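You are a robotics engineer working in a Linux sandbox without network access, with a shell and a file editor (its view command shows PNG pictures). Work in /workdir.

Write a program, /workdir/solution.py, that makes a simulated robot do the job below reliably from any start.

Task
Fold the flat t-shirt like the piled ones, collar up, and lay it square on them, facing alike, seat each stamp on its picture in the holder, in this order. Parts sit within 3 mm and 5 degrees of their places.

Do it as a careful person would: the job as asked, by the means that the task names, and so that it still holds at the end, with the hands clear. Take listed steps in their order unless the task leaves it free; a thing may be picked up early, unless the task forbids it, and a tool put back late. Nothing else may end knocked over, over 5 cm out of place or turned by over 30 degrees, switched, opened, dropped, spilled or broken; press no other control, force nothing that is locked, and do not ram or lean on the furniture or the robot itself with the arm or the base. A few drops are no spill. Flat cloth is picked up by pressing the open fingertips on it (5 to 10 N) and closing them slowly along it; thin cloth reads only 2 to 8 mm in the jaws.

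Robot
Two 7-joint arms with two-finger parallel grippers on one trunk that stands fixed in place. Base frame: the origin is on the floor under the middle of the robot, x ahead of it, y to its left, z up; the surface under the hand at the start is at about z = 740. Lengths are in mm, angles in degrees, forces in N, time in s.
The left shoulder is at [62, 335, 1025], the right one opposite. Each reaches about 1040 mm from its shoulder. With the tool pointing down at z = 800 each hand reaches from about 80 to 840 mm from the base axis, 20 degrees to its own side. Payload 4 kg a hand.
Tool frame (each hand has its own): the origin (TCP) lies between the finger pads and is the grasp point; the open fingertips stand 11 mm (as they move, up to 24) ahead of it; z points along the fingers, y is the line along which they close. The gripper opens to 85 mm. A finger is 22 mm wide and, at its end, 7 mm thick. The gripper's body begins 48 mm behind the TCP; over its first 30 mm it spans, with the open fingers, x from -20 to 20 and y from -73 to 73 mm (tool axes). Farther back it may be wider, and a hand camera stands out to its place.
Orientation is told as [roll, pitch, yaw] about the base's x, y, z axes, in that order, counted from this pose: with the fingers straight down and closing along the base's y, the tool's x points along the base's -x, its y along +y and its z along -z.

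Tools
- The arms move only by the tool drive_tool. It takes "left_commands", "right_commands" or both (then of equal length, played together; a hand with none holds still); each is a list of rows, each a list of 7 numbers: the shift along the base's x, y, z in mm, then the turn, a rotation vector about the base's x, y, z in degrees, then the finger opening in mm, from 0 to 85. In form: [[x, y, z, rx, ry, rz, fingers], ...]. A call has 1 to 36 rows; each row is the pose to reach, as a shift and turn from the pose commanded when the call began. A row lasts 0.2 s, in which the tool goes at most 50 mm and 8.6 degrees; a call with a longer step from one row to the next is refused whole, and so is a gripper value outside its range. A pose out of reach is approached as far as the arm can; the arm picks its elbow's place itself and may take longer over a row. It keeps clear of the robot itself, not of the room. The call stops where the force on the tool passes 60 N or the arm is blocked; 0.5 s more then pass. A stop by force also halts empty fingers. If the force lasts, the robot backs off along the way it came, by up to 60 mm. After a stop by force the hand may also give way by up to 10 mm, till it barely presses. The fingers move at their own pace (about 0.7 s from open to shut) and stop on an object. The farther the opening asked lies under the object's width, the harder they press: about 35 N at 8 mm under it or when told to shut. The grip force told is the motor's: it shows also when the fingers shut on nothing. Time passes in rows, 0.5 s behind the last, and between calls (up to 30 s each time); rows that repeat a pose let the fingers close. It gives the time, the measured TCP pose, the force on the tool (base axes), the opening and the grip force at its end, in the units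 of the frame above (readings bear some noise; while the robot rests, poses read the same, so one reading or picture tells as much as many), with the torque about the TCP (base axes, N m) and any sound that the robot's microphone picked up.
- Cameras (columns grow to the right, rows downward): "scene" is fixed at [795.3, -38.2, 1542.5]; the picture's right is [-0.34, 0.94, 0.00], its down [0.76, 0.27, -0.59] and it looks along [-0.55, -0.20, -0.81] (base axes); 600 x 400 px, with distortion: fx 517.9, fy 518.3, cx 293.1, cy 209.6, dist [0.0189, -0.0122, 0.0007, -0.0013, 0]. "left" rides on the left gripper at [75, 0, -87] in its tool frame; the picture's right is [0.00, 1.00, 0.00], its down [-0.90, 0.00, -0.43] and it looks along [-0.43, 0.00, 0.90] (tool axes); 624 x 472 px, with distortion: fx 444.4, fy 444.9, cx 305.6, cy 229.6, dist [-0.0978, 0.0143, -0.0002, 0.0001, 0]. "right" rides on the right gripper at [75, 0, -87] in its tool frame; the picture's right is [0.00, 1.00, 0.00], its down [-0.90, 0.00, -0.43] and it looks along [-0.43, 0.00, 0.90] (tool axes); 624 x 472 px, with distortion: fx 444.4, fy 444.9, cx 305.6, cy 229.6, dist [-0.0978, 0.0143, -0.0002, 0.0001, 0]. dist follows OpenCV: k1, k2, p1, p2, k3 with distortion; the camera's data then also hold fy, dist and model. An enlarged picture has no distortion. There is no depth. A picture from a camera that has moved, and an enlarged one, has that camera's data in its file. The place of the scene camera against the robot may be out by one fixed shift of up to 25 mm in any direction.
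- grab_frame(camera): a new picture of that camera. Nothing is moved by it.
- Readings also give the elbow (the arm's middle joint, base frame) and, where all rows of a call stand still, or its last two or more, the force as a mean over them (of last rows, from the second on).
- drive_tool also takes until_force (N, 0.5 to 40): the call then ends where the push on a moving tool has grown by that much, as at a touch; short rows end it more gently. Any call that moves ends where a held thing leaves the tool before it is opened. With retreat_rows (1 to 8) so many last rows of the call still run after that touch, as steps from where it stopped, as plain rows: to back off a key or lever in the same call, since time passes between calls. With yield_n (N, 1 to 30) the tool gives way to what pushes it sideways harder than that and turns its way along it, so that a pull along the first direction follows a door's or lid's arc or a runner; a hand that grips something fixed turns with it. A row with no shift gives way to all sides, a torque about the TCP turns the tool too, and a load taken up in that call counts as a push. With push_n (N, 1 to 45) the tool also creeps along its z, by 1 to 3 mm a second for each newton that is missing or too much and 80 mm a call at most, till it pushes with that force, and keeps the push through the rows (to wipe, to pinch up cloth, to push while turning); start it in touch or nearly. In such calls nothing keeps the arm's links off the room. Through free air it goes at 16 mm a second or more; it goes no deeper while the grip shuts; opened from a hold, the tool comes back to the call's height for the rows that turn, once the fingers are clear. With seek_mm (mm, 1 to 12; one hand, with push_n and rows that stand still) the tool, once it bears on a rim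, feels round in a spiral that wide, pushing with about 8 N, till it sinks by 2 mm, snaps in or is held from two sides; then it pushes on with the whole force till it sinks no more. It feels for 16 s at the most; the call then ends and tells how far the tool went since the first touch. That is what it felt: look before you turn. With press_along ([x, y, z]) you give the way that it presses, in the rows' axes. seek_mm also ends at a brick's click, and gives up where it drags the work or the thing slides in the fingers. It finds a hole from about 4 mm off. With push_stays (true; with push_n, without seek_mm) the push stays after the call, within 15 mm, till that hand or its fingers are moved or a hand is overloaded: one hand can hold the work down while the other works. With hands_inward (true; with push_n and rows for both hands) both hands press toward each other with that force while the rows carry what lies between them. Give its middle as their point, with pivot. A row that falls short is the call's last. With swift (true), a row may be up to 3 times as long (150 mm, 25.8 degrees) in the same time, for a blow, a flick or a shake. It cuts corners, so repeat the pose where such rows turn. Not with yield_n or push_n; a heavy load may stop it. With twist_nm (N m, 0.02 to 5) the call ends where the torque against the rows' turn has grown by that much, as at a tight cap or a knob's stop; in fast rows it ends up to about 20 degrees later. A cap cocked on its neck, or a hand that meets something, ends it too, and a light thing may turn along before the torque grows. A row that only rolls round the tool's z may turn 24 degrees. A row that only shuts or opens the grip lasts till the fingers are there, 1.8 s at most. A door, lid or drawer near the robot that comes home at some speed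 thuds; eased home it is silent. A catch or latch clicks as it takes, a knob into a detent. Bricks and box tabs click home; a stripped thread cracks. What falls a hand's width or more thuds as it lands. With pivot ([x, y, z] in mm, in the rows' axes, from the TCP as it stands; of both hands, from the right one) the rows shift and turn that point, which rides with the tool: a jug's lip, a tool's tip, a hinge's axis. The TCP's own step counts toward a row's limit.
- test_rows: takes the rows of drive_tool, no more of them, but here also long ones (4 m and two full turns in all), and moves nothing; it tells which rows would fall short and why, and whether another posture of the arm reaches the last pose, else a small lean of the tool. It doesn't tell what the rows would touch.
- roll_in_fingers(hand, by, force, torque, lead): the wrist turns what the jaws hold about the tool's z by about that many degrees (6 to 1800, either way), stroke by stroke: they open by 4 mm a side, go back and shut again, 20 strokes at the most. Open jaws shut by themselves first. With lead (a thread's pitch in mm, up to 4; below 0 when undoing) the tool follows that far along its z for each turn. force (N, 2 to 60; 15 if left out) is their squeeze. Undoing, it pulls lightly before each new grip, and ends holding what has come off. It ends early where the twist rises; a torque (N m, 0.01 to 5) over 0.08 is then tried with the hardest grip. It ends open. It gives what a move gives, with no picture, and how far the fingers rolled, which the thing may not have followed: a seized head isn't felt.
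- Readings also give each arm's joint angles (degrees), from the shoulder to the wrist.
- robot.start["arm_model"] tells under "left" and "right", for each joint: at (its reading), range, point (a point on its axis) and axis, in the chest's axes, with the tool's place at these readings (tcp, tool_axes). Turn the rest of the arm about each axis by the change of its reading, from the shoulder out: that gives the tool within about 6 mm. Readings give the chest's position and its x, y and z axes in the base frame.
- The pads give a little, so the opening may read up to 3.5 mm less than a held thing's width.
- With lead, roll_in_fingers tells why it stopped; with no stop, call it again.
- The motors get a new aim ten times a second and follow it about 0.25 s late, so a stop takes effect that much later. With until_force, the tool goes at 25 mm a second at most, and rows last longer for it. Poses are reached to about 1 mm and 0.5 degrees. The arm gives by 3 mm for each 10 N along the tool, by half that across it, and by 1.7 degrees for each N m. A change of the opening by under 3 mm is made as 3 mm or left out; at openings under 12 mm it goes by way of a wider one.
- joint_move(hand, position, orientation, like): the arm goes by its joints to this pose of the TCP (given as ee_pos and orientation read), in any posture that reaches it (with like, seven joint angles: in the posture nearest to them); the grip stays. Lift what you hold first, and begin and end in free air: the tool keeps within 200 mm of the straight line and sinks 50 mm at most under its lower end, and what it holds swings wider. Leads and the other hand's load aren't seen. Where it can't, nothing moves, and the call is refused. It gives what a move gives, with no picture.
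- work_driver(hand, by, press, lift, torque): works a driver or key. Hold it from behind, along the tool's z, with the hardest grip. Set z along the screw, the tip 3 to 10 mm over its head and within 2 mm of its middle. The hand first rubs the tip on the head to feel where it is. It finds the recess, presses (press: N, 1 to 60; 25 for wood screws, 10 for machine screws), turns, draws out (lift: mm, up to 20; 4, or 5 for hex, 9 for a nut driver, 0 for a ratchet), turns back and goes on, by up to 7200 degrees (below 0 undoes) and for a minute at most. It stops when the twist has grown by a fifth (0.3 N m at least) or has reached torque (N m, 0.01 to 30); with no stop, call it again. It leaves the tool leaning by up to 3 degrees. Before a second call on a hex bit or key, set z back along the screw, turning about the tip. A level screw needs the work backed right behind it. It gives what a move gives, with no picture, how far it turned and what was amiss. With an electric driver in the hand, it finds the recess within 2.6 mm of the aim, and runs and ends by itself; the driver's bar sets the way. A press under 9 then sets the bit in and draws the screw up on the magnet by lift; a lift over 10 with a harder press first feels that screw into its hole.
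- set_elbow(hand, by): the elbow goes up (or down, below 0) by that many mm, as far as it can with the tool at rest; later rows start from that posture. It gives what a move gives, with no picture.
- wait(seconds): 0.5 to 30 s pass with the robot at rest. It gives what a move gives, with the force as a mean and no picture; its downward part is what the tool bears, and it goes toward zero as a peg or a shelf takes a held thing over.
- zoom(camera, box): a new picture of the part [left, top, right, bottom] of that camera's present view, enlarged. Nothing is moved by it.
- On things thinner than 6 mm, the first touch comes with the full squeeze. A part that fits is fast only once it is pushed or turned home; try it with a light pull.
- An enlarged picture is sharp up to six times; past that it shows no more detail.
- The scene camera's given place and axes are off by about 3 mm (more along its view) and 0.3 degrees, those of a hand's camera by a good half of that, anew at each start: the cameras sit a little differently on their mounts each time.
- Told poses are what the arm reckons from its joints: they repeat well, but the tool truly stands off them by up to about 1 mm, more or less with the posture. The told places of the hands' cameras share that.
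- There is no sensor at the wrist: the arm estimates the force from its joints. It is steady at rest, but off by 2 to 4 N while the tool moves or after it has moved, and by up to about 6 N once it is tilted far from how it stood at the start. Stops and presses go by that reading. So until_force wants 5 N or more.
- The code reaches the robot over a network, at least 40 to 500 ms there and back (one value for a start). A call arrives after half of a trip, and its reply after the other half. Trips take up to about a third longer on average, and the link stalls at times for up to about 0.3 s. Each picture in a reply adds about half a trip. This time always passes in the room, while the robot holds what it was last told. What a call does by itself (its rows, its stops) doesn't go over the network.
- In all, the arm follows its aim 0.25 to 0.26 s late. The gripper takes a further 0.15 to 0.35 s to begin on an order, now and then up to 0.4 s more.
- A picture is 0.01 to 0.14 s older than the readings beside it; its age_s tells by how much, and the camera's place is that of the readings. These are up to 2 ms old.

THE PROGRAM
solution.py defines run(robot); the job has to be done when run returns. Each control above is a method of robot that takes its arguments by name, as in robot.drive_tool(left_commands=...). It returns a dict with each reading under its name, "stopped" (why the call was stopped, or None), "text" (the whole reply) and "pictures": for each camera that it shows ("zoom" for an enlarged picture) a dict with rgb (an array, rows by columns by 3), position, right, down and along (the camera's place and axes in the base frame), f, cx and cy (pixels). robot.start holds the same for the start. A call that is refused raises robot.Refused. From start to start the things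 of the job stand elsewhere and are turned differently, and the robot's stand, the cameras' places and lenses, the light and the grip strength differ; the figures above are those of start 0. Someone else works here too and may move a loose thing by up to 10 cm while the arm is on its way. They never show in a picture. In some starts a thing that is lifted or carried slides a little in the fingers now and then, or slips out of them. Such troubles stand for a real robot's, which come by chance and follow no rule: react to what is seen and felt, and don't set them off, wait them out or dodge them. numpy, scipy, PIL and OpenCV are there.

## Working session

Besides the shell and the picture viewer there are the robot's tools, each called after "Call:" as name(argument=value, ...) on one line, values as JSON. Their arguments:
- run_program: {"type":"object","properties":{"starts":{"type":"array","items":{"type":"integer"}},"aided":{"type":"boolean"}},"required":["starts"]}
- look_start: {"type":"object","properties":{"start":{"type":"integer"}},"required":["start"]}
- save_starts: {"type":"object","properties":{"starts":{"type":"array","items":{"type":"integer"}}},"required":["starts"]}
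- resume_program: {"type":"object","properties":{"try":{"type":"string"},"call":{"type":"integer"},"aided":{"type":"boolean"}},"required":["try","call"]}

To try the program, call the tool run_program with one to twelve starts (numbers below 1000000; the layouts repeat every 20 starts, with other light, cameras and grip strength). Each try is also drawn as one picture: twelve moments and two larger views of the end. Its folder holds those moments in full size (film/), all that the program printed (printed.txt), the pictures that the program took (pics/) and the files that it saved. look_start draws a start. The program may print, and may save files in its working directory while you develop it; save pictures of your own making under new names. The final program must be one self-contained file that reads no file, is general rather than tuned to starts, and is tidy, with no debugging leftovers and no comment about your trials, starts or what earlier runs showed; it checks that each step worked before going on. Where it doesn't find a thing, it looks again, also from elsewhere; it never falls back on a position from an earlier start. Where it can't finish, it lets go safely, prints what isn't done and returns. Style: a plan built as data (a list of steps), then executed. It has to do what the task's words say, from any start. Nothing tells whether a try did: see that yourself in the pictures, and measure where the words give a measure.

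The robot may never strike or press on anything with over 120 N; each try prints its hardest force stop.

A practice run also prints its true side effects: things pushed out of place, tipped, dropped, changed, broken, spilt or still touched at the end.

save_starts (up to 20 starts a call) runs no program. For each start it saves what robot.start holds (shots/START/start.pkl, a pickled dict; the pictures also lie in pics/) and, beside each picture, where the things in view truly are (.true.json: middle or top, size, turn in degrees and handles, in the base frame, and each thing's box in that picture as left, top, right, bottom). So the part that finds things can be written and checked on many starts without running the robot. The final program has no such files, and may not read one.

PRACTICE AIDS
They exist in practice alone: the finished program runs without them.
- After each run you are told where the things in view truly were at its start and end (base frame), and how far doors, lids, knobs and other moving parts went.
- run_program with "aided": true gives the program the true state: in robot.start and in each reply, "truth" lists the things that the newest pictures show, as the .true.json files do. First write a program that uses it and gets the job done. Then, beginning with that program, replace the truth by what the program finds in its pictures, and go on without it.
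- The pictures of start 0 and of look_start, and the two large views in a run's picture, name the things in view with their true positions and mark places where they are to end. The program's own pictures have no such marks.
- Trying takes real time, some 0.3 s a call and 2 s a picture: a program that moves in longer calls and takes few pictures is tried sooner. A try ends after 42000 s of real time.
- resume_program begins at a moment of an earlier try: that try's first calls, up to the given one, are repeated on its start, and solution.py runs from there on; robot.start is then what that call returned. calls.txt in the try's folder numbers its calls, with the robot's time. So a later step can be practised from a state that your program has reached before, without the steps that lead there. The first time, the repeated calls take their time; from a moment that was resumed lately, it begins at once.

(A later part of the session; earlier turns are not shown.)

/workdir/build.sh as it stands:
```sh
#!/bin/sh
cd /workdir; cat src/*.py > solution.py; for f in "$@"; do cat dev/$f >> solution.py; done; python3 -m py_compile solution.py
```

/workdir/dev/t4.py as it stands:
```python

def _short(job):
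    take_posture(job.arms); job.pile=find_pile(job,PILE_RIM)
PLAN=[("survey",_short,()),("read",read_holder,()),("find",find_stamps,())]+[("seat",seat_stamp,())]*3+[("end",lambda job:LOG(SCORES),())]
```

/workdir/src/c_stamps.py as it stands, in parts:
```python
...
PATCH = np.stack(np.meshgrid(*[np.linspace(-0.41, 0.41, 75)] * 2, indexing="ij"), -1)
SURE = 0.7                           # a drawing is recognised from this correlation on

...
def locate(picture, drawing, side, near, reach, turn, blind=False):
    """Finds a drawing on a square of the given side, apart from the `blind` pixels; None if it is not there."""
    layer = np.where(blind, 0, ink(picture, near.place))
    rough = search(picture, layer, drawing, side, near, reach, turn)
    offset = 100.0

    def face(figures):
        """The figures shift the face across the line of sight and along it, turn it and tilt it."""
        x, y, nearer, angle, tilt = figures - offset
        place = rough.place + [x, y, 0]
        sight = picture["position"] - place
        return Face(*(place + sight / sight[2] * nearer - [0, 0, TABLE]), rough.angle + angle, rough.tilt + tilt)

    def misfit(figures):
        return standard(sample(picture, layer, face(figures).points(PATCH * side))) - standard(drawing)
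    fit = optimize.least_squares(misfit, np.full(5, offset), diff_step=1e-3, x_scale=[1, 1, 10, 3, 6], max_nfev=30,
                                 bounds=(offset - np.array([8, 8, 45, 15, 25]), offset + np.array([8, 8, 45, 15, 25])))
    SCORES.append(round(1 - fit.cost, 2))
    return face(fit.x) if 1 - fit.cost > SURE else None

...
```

Call:
run_program(starts=[0,1,7,14,16,19], aided=true)

```text
start 0: the program ran to its end; ended at 108 s after 61 calls; force stops 0; side effects: none; picture: runs/014_start0/film.png
truly, at the start (base frame, mm): stamped yellow t-shirt middle [465.0, 134.0, 742.0], its own corners (two of the hem, then the upper outer ends) [[227.0, 291.0, 742.0], [240.0, -41.0, 742.0], [590.0, -113.0, 743.0], [569.0, 391.0, 743.0]], the middle of its top edge [668.0, 143.0, 742.0], 100% lying open; wooden coffee stamp middle [284.0, -156.0, 749.0], turned -69.0 degrees; wooden cup stamp middle [356.0, -164.0, 749.0], turned -75.0 degrees; wooden steam stamp middle [457.0, -136.0, 749.0], turned -107.0 degrees; folded yellow t-shirt middle [352.0, -352.0, 771.0], turned -93.0 degrees; blue stamp holder middle [560.0, -350.0, 747.0], turned -90.0 degrees; folded yellow t-shirt middle [362.0, -353.0, 750.0], turned -96.0 degrees; brown ink cube middle [670.0, -400.0, 749.0], turned -90.0 degrees
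truly, at the end (base frame, mm): stamped yellow t-shirt middle [465.0, 134.0, 742.0], its own corners (two of the hem, then the upper outer ends) [[227.0, 291.0, 742.0], [240.0, -41.0, 742.0], [590.0, -113.0, 743.0], [569.0, 391.0, 743.0]], the middle of its top edge [668.0, 143.0, 742.0], 100% lying open; wooden coffee stamp middle [561.0, -350.0, 757.0], turned -90.0 degrees; wooden cup stamp middle [561.0, -412.0, 757.0], turned -90.0 degrees; wooden steam stamp middle [561.0, -288.0, 757.0], turned -90.0 degrees; blue stamp holder middle [560.0, -350.0, 747.0], turned -90.0 degrees; brown ink cube middle [670.0, -400.0, 749.0], turned -90.0 degrees; folded yellow t-shirt middle [352.0, -352.0, 771.0], turned -93.0 degrees; folded yellow t-shirt middle [362.0, -353.0, 750.0], turned -96.0 degrees

start 1: the program ran to its end; ended at 108 s after 61 calls; force stops 0; side effects: none; picture: runs/014_start1/film.png
truly, at the start (base frame, mm): stamped yellow t-shirt middle [474.0, 112.0, 742.0], its own corners (two of the hem, then the upper outer ends) [[244.0, 280.0, 742.0], [241.0, -52.0, 742.0], [587.0, -141.0, 743.0], [591.0, 363.0, 743.0]], the middle of its top edge [677.0, 110.0, 742.0], 100% lying open; wooden coffee stamp middle [253.0, -170.0, 749.0], turned -78.0 degrees; wooden cup stamp middle [351.0, -132.0, 749.0], turned -97.0 degrees; wooden steam stamp middle [457.0, -132.0, 749.0], turned -97.0 degrees; blue stamp holder middle [560.0, -350.0, 747.0], turned -90.0 degrees; folded yellow t-shirt middle [344.0, -342.0, 771.0], turned -89.0 degrees; folded yellow t-shirt middle [354.0, -338.0, 750.0], turned -92.0 degrees; brown ink cube middle [670.0, -400.0, 749.0], turned -90.0 degrees
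truly, at the end (base frame, mm): stamped yellow t-shirt middle [474.0, 112.0, 742.0], its own corners (two of the hem, then the upper outer ends) [[244.0, 280.0, 742.0], [241.0, -52.0, 742.0], [587.0, -141.0, 743.0], [591.0, 363.0, 743.0]], the middle of its top edge [677.0, 110.0, 742.0], 100% lying open; wooden coffee stamp middle [560.0, -351.0, 757.0], turned -90.0 degrees; wooden cup stamp middle [560.0, -413.0, 757.0], turned -90.0 degrees; wooden steam stamp middle [560.0, -288.0, 757.0], turned -90.0 degrees; blue stamp holder middle [560.0, -350.0, 747.0], turned -90.0 degrees; brown ink cube middle [670.0, -400.0, 749.0], turned -90.0 degrees; folded yellow t-shirt middle [344.0, -342.0, 771.0], turned -89.0 degrees; folded yellow t-shirt middle [354.0, -338.0, 750.0], turned -92.0 degrees

start 7: the program ran to its end; ended at 100 s after 61 calls; force stops 0; side effects: none; picture: runs/014_start7/film.png
truly, at the start (base frame, mm): stamped yellow t-shirt middle [516.0, 130.0, 742.0], its own corners (two of the hem, then the upper outer ends) [[276.0, 283.0, 742.0], [294.0, -49.0, 742.0], [644.0, -116.0, 743.0], [617.0, 388.0, 743.0]], the middle of its top edge [719.0, 141.0, 742.0], 100% lying open; wooden coffee stamp middle [324.0, -187.0, 749.0], turned -81.0 degrees; wooden cup stamp middle [393.0, -164.0, 749.0], turned -81.0 degrees; wooden steam stamp middle [477.0, -127.0, 749.0], turned -92.0 degrees; folded yellow t-shirt middle [390.0, -349.0, 771.0], turned -88.0 degrees; blue stamp holder middle [610.0, -350.0, 747.0], turned -90.0 degrees; folded yellow t-shirt middle [400.0, -344.0, 750.0], turned -91.0 degrees; brown ink cube middle [720.0, -400.0, 749.0], turned -90.0 degrees
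truly, at the end (base frame, mm): stamped yellow t-shirt middle [516.0, 130.0, 742.0], its own corners (two of the hem, then the upper outer ends) [[276.0, 283.0, 742.0], [294.0, -49.0, 742.0], [644.0, -116.0, 743.0], [617.0, 388.0, 743.0]], the middle of its top edge [719.0, 141.0, 742.0], 100% lying open; wooden coffee stamp middle [611.0, -350.0, 757.0], turned -90.0 degrees; wooden cup stamp middle [611.0, -413.0, 757.0], turned -90.0 degrees; wooden steam stamp middle [610.0, -288.0, 757.0], turned -90.0 degrees; blue stamp holder middle [610.0, -350.0, 747.0], turned -90.0 degrees; brown ink cube middle [720.0, -400.0, 749.0], turned -90.0 degrees; folded yellow t-shirt middle [390.0, -349.0, 771.0], turned -88.0 degrees; folded yellow t-shirt middle [400.0, -344.0, 750.0], turned -91.0 degrees

start 14: the program ran to its end; ended at 90 s after 61 calls; force stops 0; side effects: none; picture: runs/014_start14/film.png
truly, at the start (base frame, mm): stamped yellow t-shirt middle [481.0, 70.0, 742.0], its own corners (two of the hem, then the upper outer ends) [[249.0, 237.0, 742.0], [250.0, -96.0, 742.0], [596.0, -182.0, 743.0], [596.0, 323.0, 743.0]], the middle of its top edge [684.0, 70.0, 742.0], 100% lying open; wooden coffee stamp middle [285.0, -183.0, 749.0], turned -100.0 degrees; wooden cup stamp middle [355.0, -182.0, 749.0], turned -99.0 degrees; wooden steam stamp middle [433.0, -148.0, 749.0], turned -110.0 degrees; blue stamp holder middle [560.0, -350.0, 747.0], turned -90.0 degrees; folded yellow t-shirt middle [349.0, -344.0, 771.0], turned -90.0 degrees; folded yellow t-shirt middle [359.0, -340.0, 750.0], turned -92.0 degrees; brown ink cube middle [670.0, -400.0, 749.0], turned -90.0 degrees
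truly, at the end (base frame, mm): stamped yellow t-shirt middle [481.0, 70.0, 742.0], its own corners (two of the hem, then the upper outer ends) [[249.0, 237.0, 742.0], [250.0, -96.0, 742.0], [596.0, -182.0, 743.0], [596.0, 323.0, 743.0]], the middle of its top edge [684.0, 70.0, 742.0], 100% lying open; wooden coffee stamp middle [560.0, -351.0, 757.0], turned -90.0 degrees; wooden cup stamp middle [561.0, -412.0, 757.0], turned -89.0 degrees; wooden steam stamp middle [559.0, -290.0, 757.0], turned -89.0 degrees; blue stamp holder middle [560.0, -351.0, 747.0], turned -90.0 degrees; brown ink cube middle [670.0, -400.0, 749.0], turned -90.0 degrees; folded yellow t-shirt middle [349.0, -344.0, 771.0], turned -90.0 degrees; folded yellow t-shirt middle [359.0, -340.0, 750.0], turned -92.0 degrees

start 16: the program ran to its end; ended at 106 s after 61 calls; force stops 0; side effects: none; picture: runs/014_start16/film.png
truly, at the start (base frame, mm): stamped yellow t-shirt middle [518.0, 141.0, 742.0], its own corners (two of the hem, then the upper outer ends) [[290.0, 311.0, 742.0], [284.0, -21.0, 742.0], [628.0, -113.0, 743.0], [637.0, 391.0, 743.0]], the middle of its top edge [721.0, 137.0, 742.0], 100% lying open; wooden coffee stamp middle [311.0, -168.0, 749.0], turned -76.0 degrees; wooden cup stamp middle [397.0, -143.0, 749.0], turned -69.0 degrees; wooden steam stamp middle [515.0, -126.0, 749.0], turned -93.0 degrees; folded yellow t-shirt middle [396.0, -346.0, 771.0], turned -88.0 degrees; folded yellow t-shirt middle [406.0, -342.0, 750.0], turned -91.0 degrees; blue stamp holder middle [610.0, -350.0, 747.0], turned -90.0 degrees; brown ink cube middle [720.0, -400.0, 749.0], turned -90.0 degrees
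truly, at the end (base frame, mm): stamped yellow t-shirt middle [518.0, 141.0, 742.0], its own corners (two of the hem, then the upper outer ends) [[290.0, 311.0, 742.0], [284.0, -21.0, 742.0], [628.0, -113.0, 743.0], [637.0, 391.0, 743.0]], the middle of its top edge [721.0, 137.0, 742.0], 100% lying open; wooden coffee stamp middle [611.0, -349.0, 757.0], turned -90.0 degrees; wooden cup stamp middle [610.0, -412.0, 757.0], turned -90.0 degrees; wooden steam stamp middle [610.0, -288.0, 757.0], turned -90.0 degrees; blue stamp holder middle [610.0, -350.0, 747.0], turned -90.0 degrees; brown ink cube middle [720.0, -400.0, 749.0], turned -90.0 degrees; folded yellow t-shirt middle [396.0, -346.0, 771.0], turned -88.0 degrees; folded yellow t-shirt middle [406.0, -342.0, 750.0], turned -91.0 degrees

start 19: the program ran to its end; ended at 94 s after 61 calls; force stops 0; side effects: none; picture: runs/014_start19/film.png
truly, at the start (base frame, mm): stamped yellow t-shirt middle [471.0, 115.0, 742.0], its own corners (two of the hem, then the upper outer ends) [[244.0, 288.0, 742.0], [235.0, -45.0, 742.0], [578.0, -140.0, 743.0], [593.0, 364.0, 743.0]], the middle of its top edge [674.0, 109.0, 742.0], 100% lying open; wooden coffee stamp middle [253.0, -174.0, 749.0], turned -66.0 degrees; wooden cup stamp middle [338.0, -180.0, 749.0], turned -101.0 degrees; wooden steam stamp middle [414.0, -152.0, 749.0], turned -85.0 degrees; folded yellow t-shirt middle [363.0, -350.0, 771.0], turned -93.0 degrees; blue stamp holder middle [560.0, -350.0, 747.0], turned -90.0 degrees; folded yellow t-shirt middle [373.0, -350.0, 750.0], turned -95.0 degrees; brown ink cube middle [670.0, -400.0, 749.0], turned -90.0 degrees
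truly, at the end (base frame, mm): stamped yellow t-shirt middle [471.0, 115.0, 742.0], its own corners (two of the hem, then the upper outer ends) [[244.0, 288.0, 742.0], [235.0, -45.0, 742.0], [578.0, -140.0, 743.0], [593.0, 364.0, 743.0]], the middle of its top edge [674.0, 109.0, 742.0], 100% lying open; wooden coffee stamp middle [560.0, -351.0, 757.0], turned -91.0 degrees; wooden cup stamp middle [560.0, -413.0, 757.0], turned -90.0 degrees; wooden steam stamp middle [561.0, -288.0, 757.0], turned -90.0 degrees; blue stamp holder middle [560.0, -350.0, 747.0], turned -90.0 degrees; brown ink cube middle [670.0, -400.0, 749.0], turned -90.0 degrees; folded yellow t-shirt middle [363.0, -350.0, 771.0], turned -93.0 degrees; folded yellow t-shirt middle [373.0, -350.0, 750.0], turned -95.0 degrees
```

```bash
cd /workdir && for s in 14 19; do echo == $s; grep -v '^  #' runs/014_start$s/dbg.txt | cut -c1-420; cat runs/014_start$s/printed.txt; done; grep -h -E 'insert |seek|^\[' runs/014_start{0,1,7,16}/dbg.txt | cut -c1-260 | sed 's/np.float64//g'; tail -12 runs/014_start14/dbg.txt | cut -c1-150
```

```text
== 14
hold [-0.88 -0.56 12.61] [-0.2 -0.2] 0.99
hold [-0.94 -0.34 12.54] [0.  0.5] 0.98
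hold [-0.66 -0.14 12.71] [-0.2 -0.5] 0.99
insert 7.8 
seated [-0.4 -0.4  0.6  0.4  0.2] [-0.4 -0.7] 0.99
hold [ 0.39 -0.04 11.42] [-0.2  0.1] 0.99
hold [ 7.00e-02 -1.00e-02  1.67e+01] [-0.1 -0.2] 0.99
hold [ 0.51  0.04 16.74] [ 0.1 -0.3] 0.99
insert 7.7 
seated [-0.2  0.1  0.6 -0.1  0.3] [-0.2 -0.1] 0.99
hold [ 0.72 -0.14 11.56] [0.  0.2] 0.98
hold [ 0.42 -0.09 11.4 ] [-0.   0.1] 0.99
hold [ 0.65  0.03 11.72] [0.  0.1] 0.99
insert 7.5 stopped in row 5 (right hand): the force on the tool changed
seated [0.8 0.4 0.8 0.3 0.3] [0.8 0. ] 0.99
[np.float32(0.97), np.float32(0.97), np.float32(0.99), np.float32(0.99), np.float32(0.99), np.float32(0.99), np.float32(0.98), np.float32(0.99), np.float32(0.99), np.float32(0.99), np.float32(0.99), np.float32(0.99), np.float32(0.99), np.float32(0.99), np.float32(0.99), np.float32(0.99), np.float32(0.99), np.float32(0.98), np.float32(0.99), np.float32(0.99), np.float32(0.99)]
== 19
hold [1.28 0.23 9.85] [ 0.  -0.4] 1.0
hold [ 0.69  0.46 12.71] [-0.  -0.5] 0.99
hold [ 1.52  0.52 12.46] [-0.   0.2] 0.99
insert 9.1 stopped in row 5 (right hand): the force on the tool changed
seated [ 0.5  0.6  3.3  0.1 -1.1] [ 0.6 -1. ] 1.0
hold [1.76 0.65 8.24] [-0.1  0.1] 0.99
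hold [ 1.73  0.38 12.98] [0.  0.7] 0.99
hold [ 2.58  0.85 12.74] [0.1 0. ] 0.99
insert 8.4 
seated [-0.2  1.5  4.3  0.1  0.1] [-0.2 -0.5] 0.99
hold [1.71 0.26 7.92] [-0.1 -0.1] 0.99
hold [1.7  0.4  8.01] [ 0.1 -0.1] 0.99
hold [ 1.97 -0.13  8.08] [-0.  -0.2] 0.99
insert 7.8 stopped in row 5 (right hand): the force on the tool changed
seated [ 0.8  1.5  3.5 -0.1  0. ] [ 0.8 -0.1] 1.0
[np.float32(0.98), np.float32(0.96), np.float32(0.99), np.float32(1.0), np.float32(1.0), np.float32(1.0), np.float32(0.99), np.float32(0.99), np.float32(1.0), np.float32(0.99), np.float32(0.99), np.float32(0.99), np.float32(0.99), np.float32(0.99), np.float32(0.99), np.float32(0.99), np.float32(1.0), np.float32(0.99), np.float32(0.99), np.float32(0.99), np.float32(1.0)]
insert 7.8 
insert 9.2 
insert 8.2 
[np.float32(0.98), np.float32(0.97), np.float32(0.99), np.float32(0.99), np.float32(1.0), np.float32(0.99), np.float32(0.99), np.float32(0.99), np.float32(1.0), np.float32(0.99), np.float32(1.0), np.float32(0.99), np.float32(0.99), np.float32(0.99), np.float32
insert 8.5 stopped in row 6 (right hand): the force on the tool changed
insert 8.2 stopped in row 5 (right hand): the force on the tool changed
insert 8.4 
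[np.float32(0.98), np.float32(0.98), np.float32(0.99), np.float32(0.99), np.float32(0.99), np.float32(0.99), np.float32(0.99), np.float32(0.99), np.float32(0.99), np.float32(0.99), np.float32(1.0), np.float32(0.99), np.float32(0.99), np.float32(0.99), np.float
insert 8.0 
insert 8.0 
insert 8.4 stopped in row 5 (right hand): the force on the tool changed
[np.float32(0.98), np.float32(0.98), np.float32(0.99), np.float32(1.0), np.float32(1.0), np.float32(0.99), np.float32(0.99), np.float32(0.99), np.float32(1.0), np.float32(1.0), np.float32(1.0), np.float32(0.99), np.float32(0.99), np.float32(1.0), np.float32(1.
insert 8.4 
insert 7.8 
insert 7.1 
[np.float32(0.99), np.float32(0.98), np.float32(1.0), np.float32(0.99), np.float32(1.0), np.float32(0.99), np.float32(0.99), np.float32(0.99), np.float32(1.0), np.float32(0.99), np.float32(0.99), np.float32(0.98), np.float32(0.99), np.float32(0.99), np.float32
hold [ 0.72 -0.14 11.56] [0.  0.2] 0.98
  #carry_st t84 w84 r 560 -412 779 F -0 -1 1 op 44.9 
hold [ 0.42 -0.09 11.4 ] [-0.   0.1] 0.99
  #carry_st t84 w86 r 560 -413 775 F -1 -1 2 op 44.9 
hold [ 0.65  0.03 11.72] [0.  0.1] 0.99
  #carry_st t85 w88 r 559 -413 766 F -1 -0 1 op 44.9 
  #insert_s t88 w90 r 561 -413 755 F 0 -1 4 op 44.9 stopped in row 5 (right hand): the force on the tool changed by as much as was asked; the commande
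insert 7.5 stopped in row 5 (right hand): the force on the tool changed
  #insert_s t89 w91 r 561 -413 755 F -0 -0 3 op 57.1 
  #hover t90 w92 r 560 -412 820 F -0 -1 0 op 57.1 
seated [0.8 0.4 0.8 0.3 0.3] [0.8 0. ] 0.99
[np.float32(0.97), np.float32(0.97), np.float32(0.99), np.float32(0.99), np.float32(0.99), np.float32(0.99), np.float32(0.98), np.float32(0.99), np.fl
```

```bash
cd /workdir && for s in 0 1 7 16; do grep -h '^hold' runs/014_start$s/dbg.txt | awk '{printf "%s ", $0}' | sed 's/hold//g; s/  */ /g' | cut -c1-400; echo; done
sed -i 's/SCORES.append(round(1 - fit.cost, 2))/SCORES.append(round(float(1 - fit.cost), 2))/; s/^SURE = 0.7 /SURE = 0.8 /' src/c_stamps.py
sed -i 's/LOG("hold", .*/LOG("hold", *("%.1f" % v for v in (*self.view[:3, 3], seen.angle - angle, seen.tilt)), SCORES[-1])/' src/c_stamps.py
./build.sh dbg.py t4.py
```

```text
 [ 1.19 -0.38 9.46] [ 0.4 -0.5] 0.99 [0.42 0.42 9.5 ] [-0.2 -0.6] 0.99 [ 0.91 -0.39 9.71] [-0. -0.7] 0.99 [0.7 0.1 9.98] [ 0.1 -0.6] 0.99 [1.62 0.32 8.72] [-0.2 0.2] 0.99 [1.32 0.25 9.08] [ 0.1 -0.8] 0.99 [0.77 0.57 9.29] [0.3 0. ] 0.99 [0.85 0.25 9.28] [ 0. -0.2] 0.99 [1.08 0.64 9.14] [ 0.1 -0.1] 0.99 

 [ 0.41 1.17 13.02] [ 0.6 -0.6] 0.99 [ 0.23 0.97 12.75] [-0.1 -0.4] 0.99 [ 0.19 1.21 12.52] [ 0. -0.3] 0.99 [-0.79 1.19 12.67] [ 0.4 -0.4] 0.99 [-0.65 1. 12.82] [0.2 1. ] 0.99 [-0.55 1.12 12.47] [-0.4 -1.3] 0.99 [-0.25 1.09 13.15] [-0.3 -0.8] 0.99 [-0.48 1.36 12.87] [-0.1 -0.3] 1.0 [-0.61 1.59 13.11] [ 0.1 -0.7] 1.0 

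 [-0.53 0.89 10.48] [-0.5 0.1] 0.99 [-1.14 0.98 9.91] [0.1 0.2] 0.99 [-1.06 0.94 10.15] [0. 0.1] 0.99 [ 1.02 0.92 11.3 ] [0.3 0.2] 0.99 [ 0.49 1.01 11.72] [-0. 0.3] 0.99 [ 1.22 1.37 11.33] [-0. 0.3] 1.0 [ 0.05 1.09 10.15] [-0.1 0.3] 0.98 [-0.09 0.94 9.81] [0. 0.] 0.99 [-0.07 1.09 9.79] [-0.1 0. ] 0.99 

 [-0.8 -0.49 15.17] [ 0.3 -0.6] 0.99 [-1.3 -0.2 14.99] [ 0.2 -0.2] 0.99 [-1.16 -0.41 14.99] [ 0.3 -0.4] 0.99 [-1.09 -0.56 14.91] [-0.3 0.1] 0.98 [-1.48 -0.57 15.04] [-0. 0.] 0.99 [-0.95 -0.54 15.04] [0.1 0. ] 0.99 [-1.77 -0.58 14.69] [ 0.5 -0.1] 0.99 [-3.31 -0.56 16.19] [-0.3 -1.1] 0.99 [-2.43 -0.88 15.48] [-0.1 0.5] 0.99 
```

Call:
run_program(starts=[2,3,5,8,9,12,13,15,17,18,34,39], aided=true)

```text
start 2: the program ran to its end; ended at 99 s after 61 calls; force stops 0; side effects: none; picture: runs/015_start2/film.png
truly, at the start (base frame, mm): stamped yellow t-shirt middle [481.0, 70.0, 742.0], its own corners (two of the hem, then the upper outer ends) [[249.0, 237.0, 742.0], [250.0, -96.0, 742.0], [596.0, -182.0, 743.0], [596.0, 323.0, 743.0]], the middle of its top edge [684.0, 70.0, 742.0], 100% lying open; wooden coffee stamp middle [276.0, -163.0, 749.0], turned -91.0 degrees; wooden cup stamp middle [361.0, -182.0, 749.0], turned -90.0 degrees; wooden steam stamp middle [466.0, -166.0, 749.0], turned -100.0 degrees; folded yellow t-shirt middle [359.0, -340.0, 771.0], turned -97.0 degrees; blue stamp holder middle [560.0, -350.0, 747.0], turned -90.0 degrees; folded yellow t-shirt middle [369.0, -344.0, 750.0], turned -100.0 degrees; brown ink cube middle [670.0, -400.0, 749.0], turned -90.0 degrees
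truly, at the end (base frame, mm): stamped yellow t-shirt middle [481.0, 70.0, 742.0], its own corners (two of the hem, then the upper outer ends) [[249.0, 237.0, 742.0], [250.0, -96.0, 742.0], [596.0, -182.0, 743.0], [596.0, 323.0, 743.0]], the middle of its top edge [684.0, 70.0, 742.0], 100% lying open; wooden coffee stamp middle [561.0, -350.0, 757.0], turned -91.0 degrees; wooden cup stamp middle [560.0, -412.0, 757.0], turned -90.0 degrees; wooden steam stamp middle [560.0, -289.0, 757.0], turned -90.0 degrees; blue stamp holder middle [561.0, -350.0, 747.0], turned -90.0 degrees; brown ink cube middle [670.0, -400.0, 749.0], turned -90.0 degrees; folded yellow t-shirt middle [359.0, -340.0, 771.0], turned -97.0 degrees; folded yellow t-shirt middle [369.0, -344.0, 750.0], turned -100.0 degrees

start 3: the program ran to its end; ended at 92 s after 61 calls; force stops 0; side effects: none; picture: runs/015_start3/film.png
truly, at the start (base frame, mm): stamped yellow t-shirt middle [618.0, 115.0, 742.0], its own corners (two of the hem, then the upper outer ends) [[382.0, 276.0, 742.0], [391.0, -57.0, 742.0], [739.0, -134.0, 742.0], [726.0, 370.0, 743.0]], the middle of its top edge [821.0, 120.0, 742.0], 100% lying open; wooden coffee stamp middle [372.0, -184.0, 749.0], turned -123.0 degrees; wooden cup stamp middle [460.0, -173.0, 749.0], turned -107.0 degrees; wooden steam stamp middle [550.0, -175.0, 749.0], turned -62.0 degrees; folded yellow t-shirt middle [465.0, -355.0, 771.0], turned -89.0 degrees; folded yellow t-shirt middle [475.0, -351.0, 750.0], turned -91.0 degrees; blue stamp holder middle [660.0, -350.0, 747.0], turned -90.0 degrees; brown ink cube middle [770.0, -400.0, 749.0], turned -90.0 degrees
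truly, at the end (base frame, mm): stamped yellow t-shirt middle [618.0, 115.0, 742.0], its own corners (two of the hem, then the upper outer ends) [[382.0, 276.0, 742.0], [391.0, -57.0, 742.0], [739.0, -134.0, 742.0], [726.0, 370.0, 743.0]], the middle of its top edge [821.0, 120.0, 742.0], 100% lying open; wooden coffee stamp middle [661.0, -352.0, 757.0], turned -90.0 degrees; wooden cup stamp middle [660.0, -414.0, 757.0], turned -90.0 degrees; wooden steam stamp middle [660.0, -290.0, 757.0], turned -90.0 degrees; blue stamp holder middle [660.0, -350.0, 747.0], turned -90.0 degrees; brown ink cube middle [770.0, -400.0, 749.0], turned -90.0 degrees; folded yellow t-shirt middle [465.0, -355.0, 771.0], turned -89.0 degrees; folded yellow t-shirt middle [475.0, -351.0, 750.0], turned -91.0 degrees

start 5: the program ran to its end; ended at 109 s after 61 calls; force stops 0; side effects: none; picture: runs/015_start5/film.png
truly, at the start (base frame, mm): stamped yellow t-shirt middle [481.0, 70.0, 742.0], its own corners (two of the hem, then the upper outer ends) [[250.0, 237.0, 742.0], [250.0, -96.0, 742.0], [596.0, -182.0, 743.0], [596.0, 322.0, 743.0]], the middle of its top edge [684.0, 70.0, 742.0], 100% lying open; wooden coffee stamp middle [275.0, -162.0, 749.0], turned -122.0 degrees; wooden cup stamp middle [366.0, -188.0, 749.0], turned -78.0 degrees; wooden steam stamp middle [437.0, -157.0, 749.0], turned -69.0 degrees; folded yellow t-shirt middle [346.0, -345.0, 771.0], turned -92.0 degrees; folded yellow t-shirt middle [356.0, -344.0, 750.0], turned -95.0 degrees; blue stamp holder middle [560.0, -350.0, 747.0], turned -90.0 degrees; brown ink cube middle [670.0, -400.0, 749.0], turned -90.0 degrees
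truly, at the end (base frame, mm): stamped yellow t-shirt middle [481.0, 70.0, 742.0], its own corners (two of the hem, then the upper outer ends) [[250.0, 237.0, 742.0], [250.0, -96.0, 742.0], [596.0, -182.0, 743.0], [596.0, 322.0, 743.0]], the middle of its top edge [684.0, 70.0, 742.0], 100% lying open; wooden coffee stamp middle [561.0, -351.0, 757.0], turned -90.0 degrees; wooden cup stamp middle [560.0, -413.0, 757.0], turned -90.0 degrees; wooden steam stamp middle [560.0, -290.0, 757.0], turned -91.0 degrees; blue stamp holder middle [561.0, -351.0, 747.0], turned -90.0 degrees; brown ink cube middle [670.0, -400.0, 749.0], turned -90.0 degrees; folded yellow t-shirt middle [346.0, -345.0, 771.0], turned -92.0 degrees; folded yellow t-shirt middle [356.0, -344.0, 750.0], turned -95.0 degrees

start 8: the program ran to its end; ended at 118 s after 58 calls; force stops 0; side effects: none; picture: runs/015_start8/film.png
truly, at the start (base frame, mm): stamped yellow t-shirt middle [481.0, 70.0, 742.0], its own corners (two of the hem, then the upper outer ends) [[250.0, 237.0, 742.0], [250.0, -96.0, 742.0], [596.0, -182.0, 743.0], [596.0, 322.0, 743.0]], the middle of its top edge [684.0, 70.0, 742.0], 100% lying open; wooden coffee stamp middle [246.0, -189.0, 749.0], turned -91.0 degrees; wooden cup stamp middle [349.0, -174.0, 749.0], turned -61.0 degrees; wooden steam stamp middle [450.0, -151.0, 749.0], turned -95.0 degrees; folded yellow t-shirt middle [358.0, -347.0, 771.0], turned -94.0 degrees; folded yellow t-shirt middle [368.0, -348.0, 750.0], turned -97.0 degrees; blue stamp holder middle [560.0, -350.0, 747.0], turned -90.0 degrees; brown ink cube middle [670.0, -400.0, 749.0], turned -90.0 degrees
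truly, at the end (base frame, mm): stamped yellow t-shirt middle [481.0, 70.0, 742.0], its own corners (two of the hem, then the upper outer ends) [[250.0, 237.0, 742.0], [250.0, -96.0, 742.0], [596.0, -182.0, 743.0], [596.0, 322.0, 743.0]], the middle of its top edge [684.0, 70.0, 742.0], 100% lying open; wooden coffee stamp middle [244.0, -189.0, 749.0], turned -91.0 degrees; wooden cup stamp middle [560.0, -413.0, 757.0], turned -90.0 degrees; wooden steam stamp middle [560.0, -288.0, 757.0], turned -90.0 degrees; folded yellow t-shirt middle [358.0, -347.0, 771.0], turned -94.0 degrees; folded yellow t-shirt middle [368.0, -348.0, 750.0], turned -97.0 degrees; blue stamp holder middle [560.0, -350.0, 747.0], turned -90.0 degrees
again: a move ended early: stopped in row 20 (right hand): the arm was blocked (upper arm on something outside); the commanded pose is now the measured one
not done: seat a move ended early: stopped in row 5 (right hand): the arm was blocked (upper arm on something outside); the commanded pose is now the measured one

start 9: the program ran to its end; ended at 109 s after 61 calls; force stops 0; side effects: none; picture: runs/015_start9/film.png
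truly, at the start (base frame, mm): stamped yellow t-shirt middle [481.0, 70.0, 742.0], its own corners (two of the hem, then the upper outer ends) [[249.0, 237.0, 742.0], [250.0, -96.0, 742.0], [596.0, -182.0, 743.0], [596.0, 323.0, 743.0]], the middle of its top edge [684.0, 70.0, 742.0], 100% lying open; wooden coffee stamp middle [274.0, -144.0, 749.0], turned -102.0 degrees; wooden cup stamp middle [348.0, -166.0, 749.0], turned -93.0 degrees; wooden steam stamp middle [461.0, -179.0, 749.0], turned -79.0 degrees; blue stamp holder middle [560.0, -350.0, 747.0], turned -90.0 degrees; brown ink cube middle [670.0, -400.0, 749.0], turned -90.0 degrees; folded yellow t-shirt middle [347.0, -353.0, 771.0], turned -87.0 degrees; folded yellow t-shirt middle [359.0, -347.0, 750.0], turned -89.0 degrees
truly, at the end (base frame, mm): stamped yellow t-shirt middle [481.0, 70.0, 742.0], its own corners (two of the hem, then the upper outer ends) [[249.0, 237.0, 742.0], [250.0, -96.0, 742.0], [596.0, -182.0, 743.0], [596.0, 323.0, 743.0]], the middle of its top edge [684.0, 70.0, 742.0], 100% lying open; wooden coffee stamp middle [559.0, -350.0, 757.0], turned -90.0 degrees; wooden cup stamp middle [561.0, -411.0, 757.0], turned -90.0 degrees; wooden steam stamp middle [561.0, -288.0, 757.0], turned -90.0 degrees; blue stamp holder middle [560.0, -350.0, 747.0], turned -90.0 degrees; brown ink cube middle [670.0, -400.0, 749.0], turned -90.0 degrees; folded yellow t-shirt middle [347.0, -353.0, 771.0], turned -87.0 degrees; folded yellow t-shirt middle [359.0, -347.0, 750.0], turned -89.0 degrees

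start 12: the program ran to its end; ended at 130 s after 88 calls; force stops 0; side effects: none; picture: runs/015_start12/film.png
truly, at the start (base frame, mm): stamped yellow t-shirt middle [512.0, 135.0, 742.0], its own corners (two of the hem, then the upper outer ends) [[293.0, 317.0, 742.0], [270.0, -15.0, 742.0], [609.0, -125.0, 743.0], [644.0, 378.0, 743.0]], the middle of its top edge [714.0, 121.0, 742.0], 100% lying open; wooden coffee stamp middle [267.0, -190.0, 749.0], turned -83.0 degrees; wooden cup stamp middle [365.0, -167.0, 749.0], turned -82.0 degrees; wooden steam stamp middle [444.0, -188.0, 749.0], turned -104.0 degrees; folded yellow t-shirt middle [363.0, -362.0, 771.0], turned -90.0 degrees; blue stamp holder middle [560.0, -350.0, 747.0], turned -90.0 degrees; folded yellow t-shirt middle [373.0, -359.0, 750.0], turned -93.0 degrees; brown ink cube middle [670.0, -400.0, 749.0], turned -90.0 degrees
truly, at the end (base frame, mm): stamped yellow t-shirt middle [512.0, 135.0, 742.0], its own corners (two of the hem, then the upper outer ends) [[293.0, 317.0, 742.0], [270.0, -15.0, 742.0], [609.0, -125.0, 743.0], [644.0, 378.0, 743.0]], the middle of its top edge [714.0, 121.0, 742.0], 100% lying open; wooden coffee stamp middle [563.0, -351.0, 757.0], turned -89.0 degrees; wooden cup stamp middle [563.0, -292.0, 761.0], turned -81.0 degrees; wooden steam stamp middle [444.0, -188.0, 749.0], turned -104.0 degrees; blue stamp holder middle [562.0, -350.0, 747.0], turned -89.0 degrees; brown ink cube middle [670.0, -400.0, 749.0], turned -90.0 degrees; folded yellow t-shirt middle [363.0, -362.0, 771.0], turned -90.0 degrees; folded yellow t-shirt middle [373.0, -359.0, 750.0], turned -93.0 degrees
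again: a move ended early: stopped in row 20 (right hand): the held thing left the tool; the commanded pose is now the measured one
again: the stamp is not in the fingers
again: the fingers met something beside the stamp
again: the stamp is not in the fingers
again: the stamp is not in the fingers
not done: seat the stamp could not be seated

start 13: the program ran to its end; ended at 111 s after 61 calls; force stops 0; side effects: none; picture: runs/015_start13/film.png
truly, at the start (base frame, mm): stamped yellow t-shirt middle [518.0, 138.0, 742.0], its own corners (two of the hem, then the upper outer ends) [[275.0, 287.0, 742.0], [299.0, -45.0, 742.0], [650.0, -106.0, 743.0], [615.0, 397.0, 743.0]], the middle of its top edge [720.0, 152.0, 742.0], 100% lying open; wooden coffee stamp middle [268.0, -141.0, 749.0], turned -85.0 degrees; wooden cup stamp middle [347.0, -145.0, 749.0], turned -64.0 degrees; wooden steam stamp middle [473.0, -170.0, 749.0], turned -89.0 degrees; folded yellow t-shirt middle [352.0, -358.0, 771.0], turned -91.0 degrees; blue stamp holder middle [560.0, -350.0, 747.0], turned -90.0 degrees; folded yellow t-shirt middle [362.0, -356.0, 750.0], turned -94.0 degrees; brown ink cube middle [670.0, -400.0, 749.0], turned -90.0 degrees
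truly, at the end (base frame, mm): stamped yellow t-shirt middle [518.0, 138.0, 742.0], its own corners (two of the hem, then the upper outer ends) [[275.0, 287.0, 742.0], [299.0, -45.0, 742.0], [650.0, -106.0, 743.0], [615.0, 397.0, 743.0]], the middle of its top edge [720.0, 152.0, 742.0], 100% lying open; wooden coffee stamp middle [560.0, -349.0, 757.0], turned -90.0 degrees; wooden cup stamp middle [559.0, -412.0, 757.0], turned -90.0 degrees; wooden steam stamp middle [560.0, -288.0, 757.0], turned -90.0 degrees; blue stamp holder middle [560.0, -350.0, 747.0], turned -90.0 degrees; brown ink cube middle [670.0, -400.0, 749.0], turned -90.0 degrees; folded yellow t-shirt middle [352.0, -358.0, 771.0], turned -91.0 degrees; folded yellow t-shirt middle [362.0, -356.0, 750.0], turned -94.0 degrees

start 15: the program ran to its end; ended at 97 s after 60 calls; force stops 0; side effects: none; picture: runs/015_start15/film.png
truly, at the start (base frame, mm): stamped yellow t-shirt middle [465.0, 82.0, 742.0], its own corners (two of the hem, then the upper outer ends) [[219.0, 226.0, 742.0], [250.0, -105.0, 742.0], [601.0, -159.0, 743.0], [556.0, 343.0, 743.0]], the middle of its top edge [667.0, 100.0, 742.0], 100% lying open; wooden coffee stamp middle [256.0, -214.0, 749.0], turned -87.0 degrees; wooden cup stamp middle [361.0, -210.0, 749.0], turned -103.0 degrees; wooden steam stamp middle [460.0, -181.0, 749.0], turned -89.0 degrees; folded yellow t-shirt middle [365.0, -405.0, 771.0], turned -89.0 degrees; folded yellow t-shirt middle [375.0, -401.0, 750.0], turned -91.0 degrees; blue stamp holder middle [560.0, -400.0, 747.0], turned -90.0 degrees; brown ink cube middle [670.0, -450.0, 749.0], turned -90.0 degrees
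truly, at the end (base frame, mm): stamped yellow t-shirt middle [465.0, 82.0, 742.0], its own corners (two of the hem, then the upper outer ends) [[219.0, 226.0, 742.0], [250.0, -105.0, 742.0], [601.0, -159.0, 743.0], [556.0, 343.0, 743.0]], the middle of its top edge [667.0, 100.0, 742.0], 100% lying open; wooden coffee stamp middle [255.0, -214.0, 749.0], turned -88.0 degrees; wooden cup stamp middle [560.0, -462.0, 757.0], turned -90.0 degrees; wooden steam stamp middle [560.0, -339.0, 757.0], turned -90.0 degrees; folded yellow t-shirt middle [365.0, -405.0, 771.0], turned -89.0 degrees; folded yellow t-shirt middle [375.0, -401.0, 750.0], turned -91.0 degrees; blue stamp holder middle [560.0, -400.0, 747.0], turned -90.0 degrees
again: a move ended early: stopped in row 8 (right hand): the arm was blocked (upper arm on something outside); the commanded pose is now the measured one
not done: seat a move ended early: stopped in row 4 (right hand): the arm was blocked (forearm on something outside); the commanded pose is now the measured one

start 17: the program ran to its end; ended at 120 s after 62 calls; force stops 0; side effects: none; picture: runs/015_start17/film.png
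truly, at the start (base frame, mm): stamped yellow t-shirt middle [539.0, 114.0, 742.0], its own corners (two of the hem, then the upper outer ends) [[306.0, 279.0, 742.0], [309.0, -54.0, 742.0], [656.0, -137.0, 743.0], [652.0, 367.0, 743.0]], the middle of its top edge [742.0, 115.0, 742.0], 100% lying open; wooden coffee stamp middle [343.0, -136.0, 749.0], turned -94.0 degrees; wooden cup stamp middle [422.0, -149.0, 749.0], turned -99.0 degrees; wooden steam stamp middle [521.0, -195.0, 749.0], turned -83.0 degrees; folded yellow t-shirt middle [465.0, -352.0, 771.0], turned -91.0 degrees; folded yellow t-shirt middle [475.0, -350.0, 750.0], turned -94.0 degrees; blue stamp holder middle [660.0, -350.0, 747.0], turned -90.0 degrees; brown ink cube middle [770.0, -400.0, 749.0], turned -90.0 degrees
truly, at the end (base frame, mm): stamped yellow t-shirt middle [539.0, 114.0, 742.0], its own corners (two of the hem, then the upper outer ends) [[306.0, 279.0, 742.0], [309.0, -54.0, 742.0], [656.0, -137.0, 743.0], [652.0, 367.0, 743.0]], the middle of its top edge [742.0, 115.0, 742.0], 100% lying open; wooden coffee stamp middle [661.0, -350.0, 757.0], turned -91.0 degrees; wooden cup stamp middle [660.0, -412.0, 757.0], turned -91.0 degrees; wooden steam stamp middle [661.0, -286.0, 757.0], turned -91.0 degrees; blue stamp holder middle [660.0, -349.0, 747.0], turned -91.0 degrees; brown ink cube middle [770.0, -400.0, 749.0], turned -90.0 degrees; folded yellow t-shirt middle [465.0, -352.0, 771.0], turned -91.0 degrees; folded yellow t-shirt middle [475.0, -350.0, 750.0], turned -94.0 degrees

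start 18: the program ran to its end; ended at 103 s after 61 calls; force stops 0; side effects: none; picture: runs/015_start18/film.png
truly, at the start (base frame, mm): stamped yellow t-shirt middle [493.0, 132.0, 742.0], its own corners (two of the hem, then the upper outer ends) [[257.0, 292.0, 742.0], [266.0, -41.0, 742.0], [615.0, -117.0, 743.0], [601.0, 388.0, 743.0]], the middle of its top edge [696.0, 138.0, 742.0], 100% lying open; wooden coffee stamp middle [252.0, -191.0, 749.0], turned -86.0 degrees; wooden cup stamp middle [333.0, -161.0, 749.0], turned -97.0 degrees; wooden steam stamp middle [419.0, -169.0, 749.0], turned -104.0 degrees; folded yellow t-shirt middle [353.0, -362.0, 771.0], turned -89.0 degrees; blue stamp holder middle [560.0, -350.0, 747.0], turned -90.0 degrees; folded yellow t-shirt middle [363.0, -358.0, 750.0], turned -92.0 degrees; brown ink cube middle [670.0, -400.0, 749.0], turned -90.0 degrees
truly, at the end (base frame, mm): stamped yellow t-shirt middle [493.0, 132.0, 742.0], its own corners (two of the hem, then the upper outer ends) [[257.0, 292.0, 742.0], [266.0, -41.0, 742.0], [615.0, -117.0, 743.0], [601.0, 388.0, 743.0]], the middle of its top edge [696.0, 138.0, 742.0], 100% lying open; wooden coffee stamp middle [561.0, -351.0, 757.0], turned -90.0 degrees; wooden cup stamp middle [561.0, -413.0, 757.0], turned -90.0 degrees; wooden steam stamp middle [560.0, -288.0, 757.0], turned -90.0 degrees; blue stamp holder middle [561.0, -350.0, 747.0], turned -90.0 degrees; brown ink cube middle [670.0, -400.0, 749.0], turned -90.0 degrees; folded yellow t-shirt middle [353.0, -362.0, 771.0], turned -89.0 degrees; folded yellow t-shirt middle [363.0, -358.0, 750.0], turned -92.0 degrees

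start 34: the program ran to its end; ended at 90 s after 61 calls; force stops 0; side effects: none; picture: runs/015_start34/film.png
truly, at the start (base frame, mm): stamped yellow t-shirt middle [481.0, 70.0, 742.0], its own corners (two of the hem, then the upper outer ends) [[250.0, 237.0, 742.0], [250.0, -96.0, 742.0], [596.0, -182.0, 743.0], [596.0, 322.0, 743.0]], the middle of its top edge [684.0, 70.0, 742.0], 100% lying open; wooden coffee stamp middle [285.0, -183.0, 749.0], turned -100.0 degrees; wooden cup stamp middle [355.0, -182.0, 749.0], turned -99.0 degrees; wooden steam stamp middle [433.0, -148.0, 749.0], turned -110.0 degrees; folded yellow t-shirt middle [349.0, -344.0, 771.0], turned -90.0 degrees; folded yellow t-shirt middle [359.0, -341.0, 750.0], turned -92.0 degrees; blue stamp holder middle [560.0, -350.0, 747.0], turned -90.0 degrees; brown ink cube middle [670.0, -400.0, 749.0], turned -90.0 degrees
truly, at the end (base frame, mm): stamped yellow t-shirt middle [481.0, 70.0, 742.0], its own corners (two of the hem, then the upper outer ends) [[250.0, 237.0, 742.0], [250.0, -96.0, 742.0], [596.0, -182.0, 743.0], [596.0, 322.0, 743.0]], the middle of its top edge [684.0, 70.0, 742.0], 100% lying open; wooden coffee stamp middle [559.0, -350.0, 757.0], turned -90.0 degrees; wooden cup stamp middle [560.0, -412.0, 757.0], turned -90.0 degrees; wooden steam stamp middle [561.0, -287.0, 757.0], turned -90.0 degrees; blue stamp holder middle [560.0, -350.0, 747.0], turned -90.0 degrees; brown ink cube middle [670.0, -400.0, 749.0], turned -90.0 degrees; folded yellow t-shirt middle [349.0, -344.0, 771.0], turned -90.0 degrees; folded yellow t-shirt middle [359.0, -341.0, 750.0], turned -92.0 degrees

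start 39: the program ran to its end; ended at 108 s after 61 calls; force stops 0; side effects: none; picture: runs/015_start39/film.png
truly, at the start (base frame, mm): stamped yellow t-shirt middle [471.0, 115.0, 742.0], its own corners (two of the hem, then the upper outer ends) [[244.0, 288.0, 742.0], [235.0, -45.0, 742.0], [578.0, -140.0, 743.0], [593.0, 364.0, 743.0]], the middle of its top edge [674.0, 109.0, 742.0], 100% lying open; wooden coffee stamp middle [253.0, -174.0, 749.0], turned -66.0 degrees; wooden cup stamp middle [338.0, -180.0, 749.0], turned -101.0 degrees; wooden steam stamp middle [414.0, -152.0, 749.0], turned -85.0 degrees; blue stamp holder middle [560.0, -350.0, 747.0], turned -90.0 degrees; folded yellow t-shirt middle [363.0, -350.0, 771.0], turned -93.0 degrees; folded yellow t-shirt middle [373.0, -350.0, 750.0], turned -95.0 degrees; brown ink cube middle [670.0, -400.0, 749.0], turned -90.0 degrees
truly, at the end (base frame, mm): stamped yellow t-shirt middle [471.0, 115.0, 742.0], its own corners (two of the hem, then the upper outer ends) [[244.0, 288.0, 742.0], [235.0, -45.0, 742.0], [578.0, -140.0, 743.0], [593.0, 364.0, 743.0]], the middle of its top edge [674.0, 109.0, 742.0], 100% lying open; wooden coffee stamp middle [561.0, -350.0, 757.0], turned -90.0 degrees; wooden cup stamp middle [561.0, -413.0, 757.0], turned -90.0 degrees; wooden steam stamp middle [560.0, -289.0, 757.0], turned -90.0 degrees; blue stamp holder middle [560.0, -350.0, 747.0], turned -90.0 degrees; brown ink cube middle [670.0, -400.0, 749.0], turned -90.0 degrees; folded yellow t-shirt middle [363.0, -350.0, 771.0], turned -93.0 degrees; folded yellow t-shirt middle [373.0, -350.0, 750.0], turned -95.0 degrees
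```

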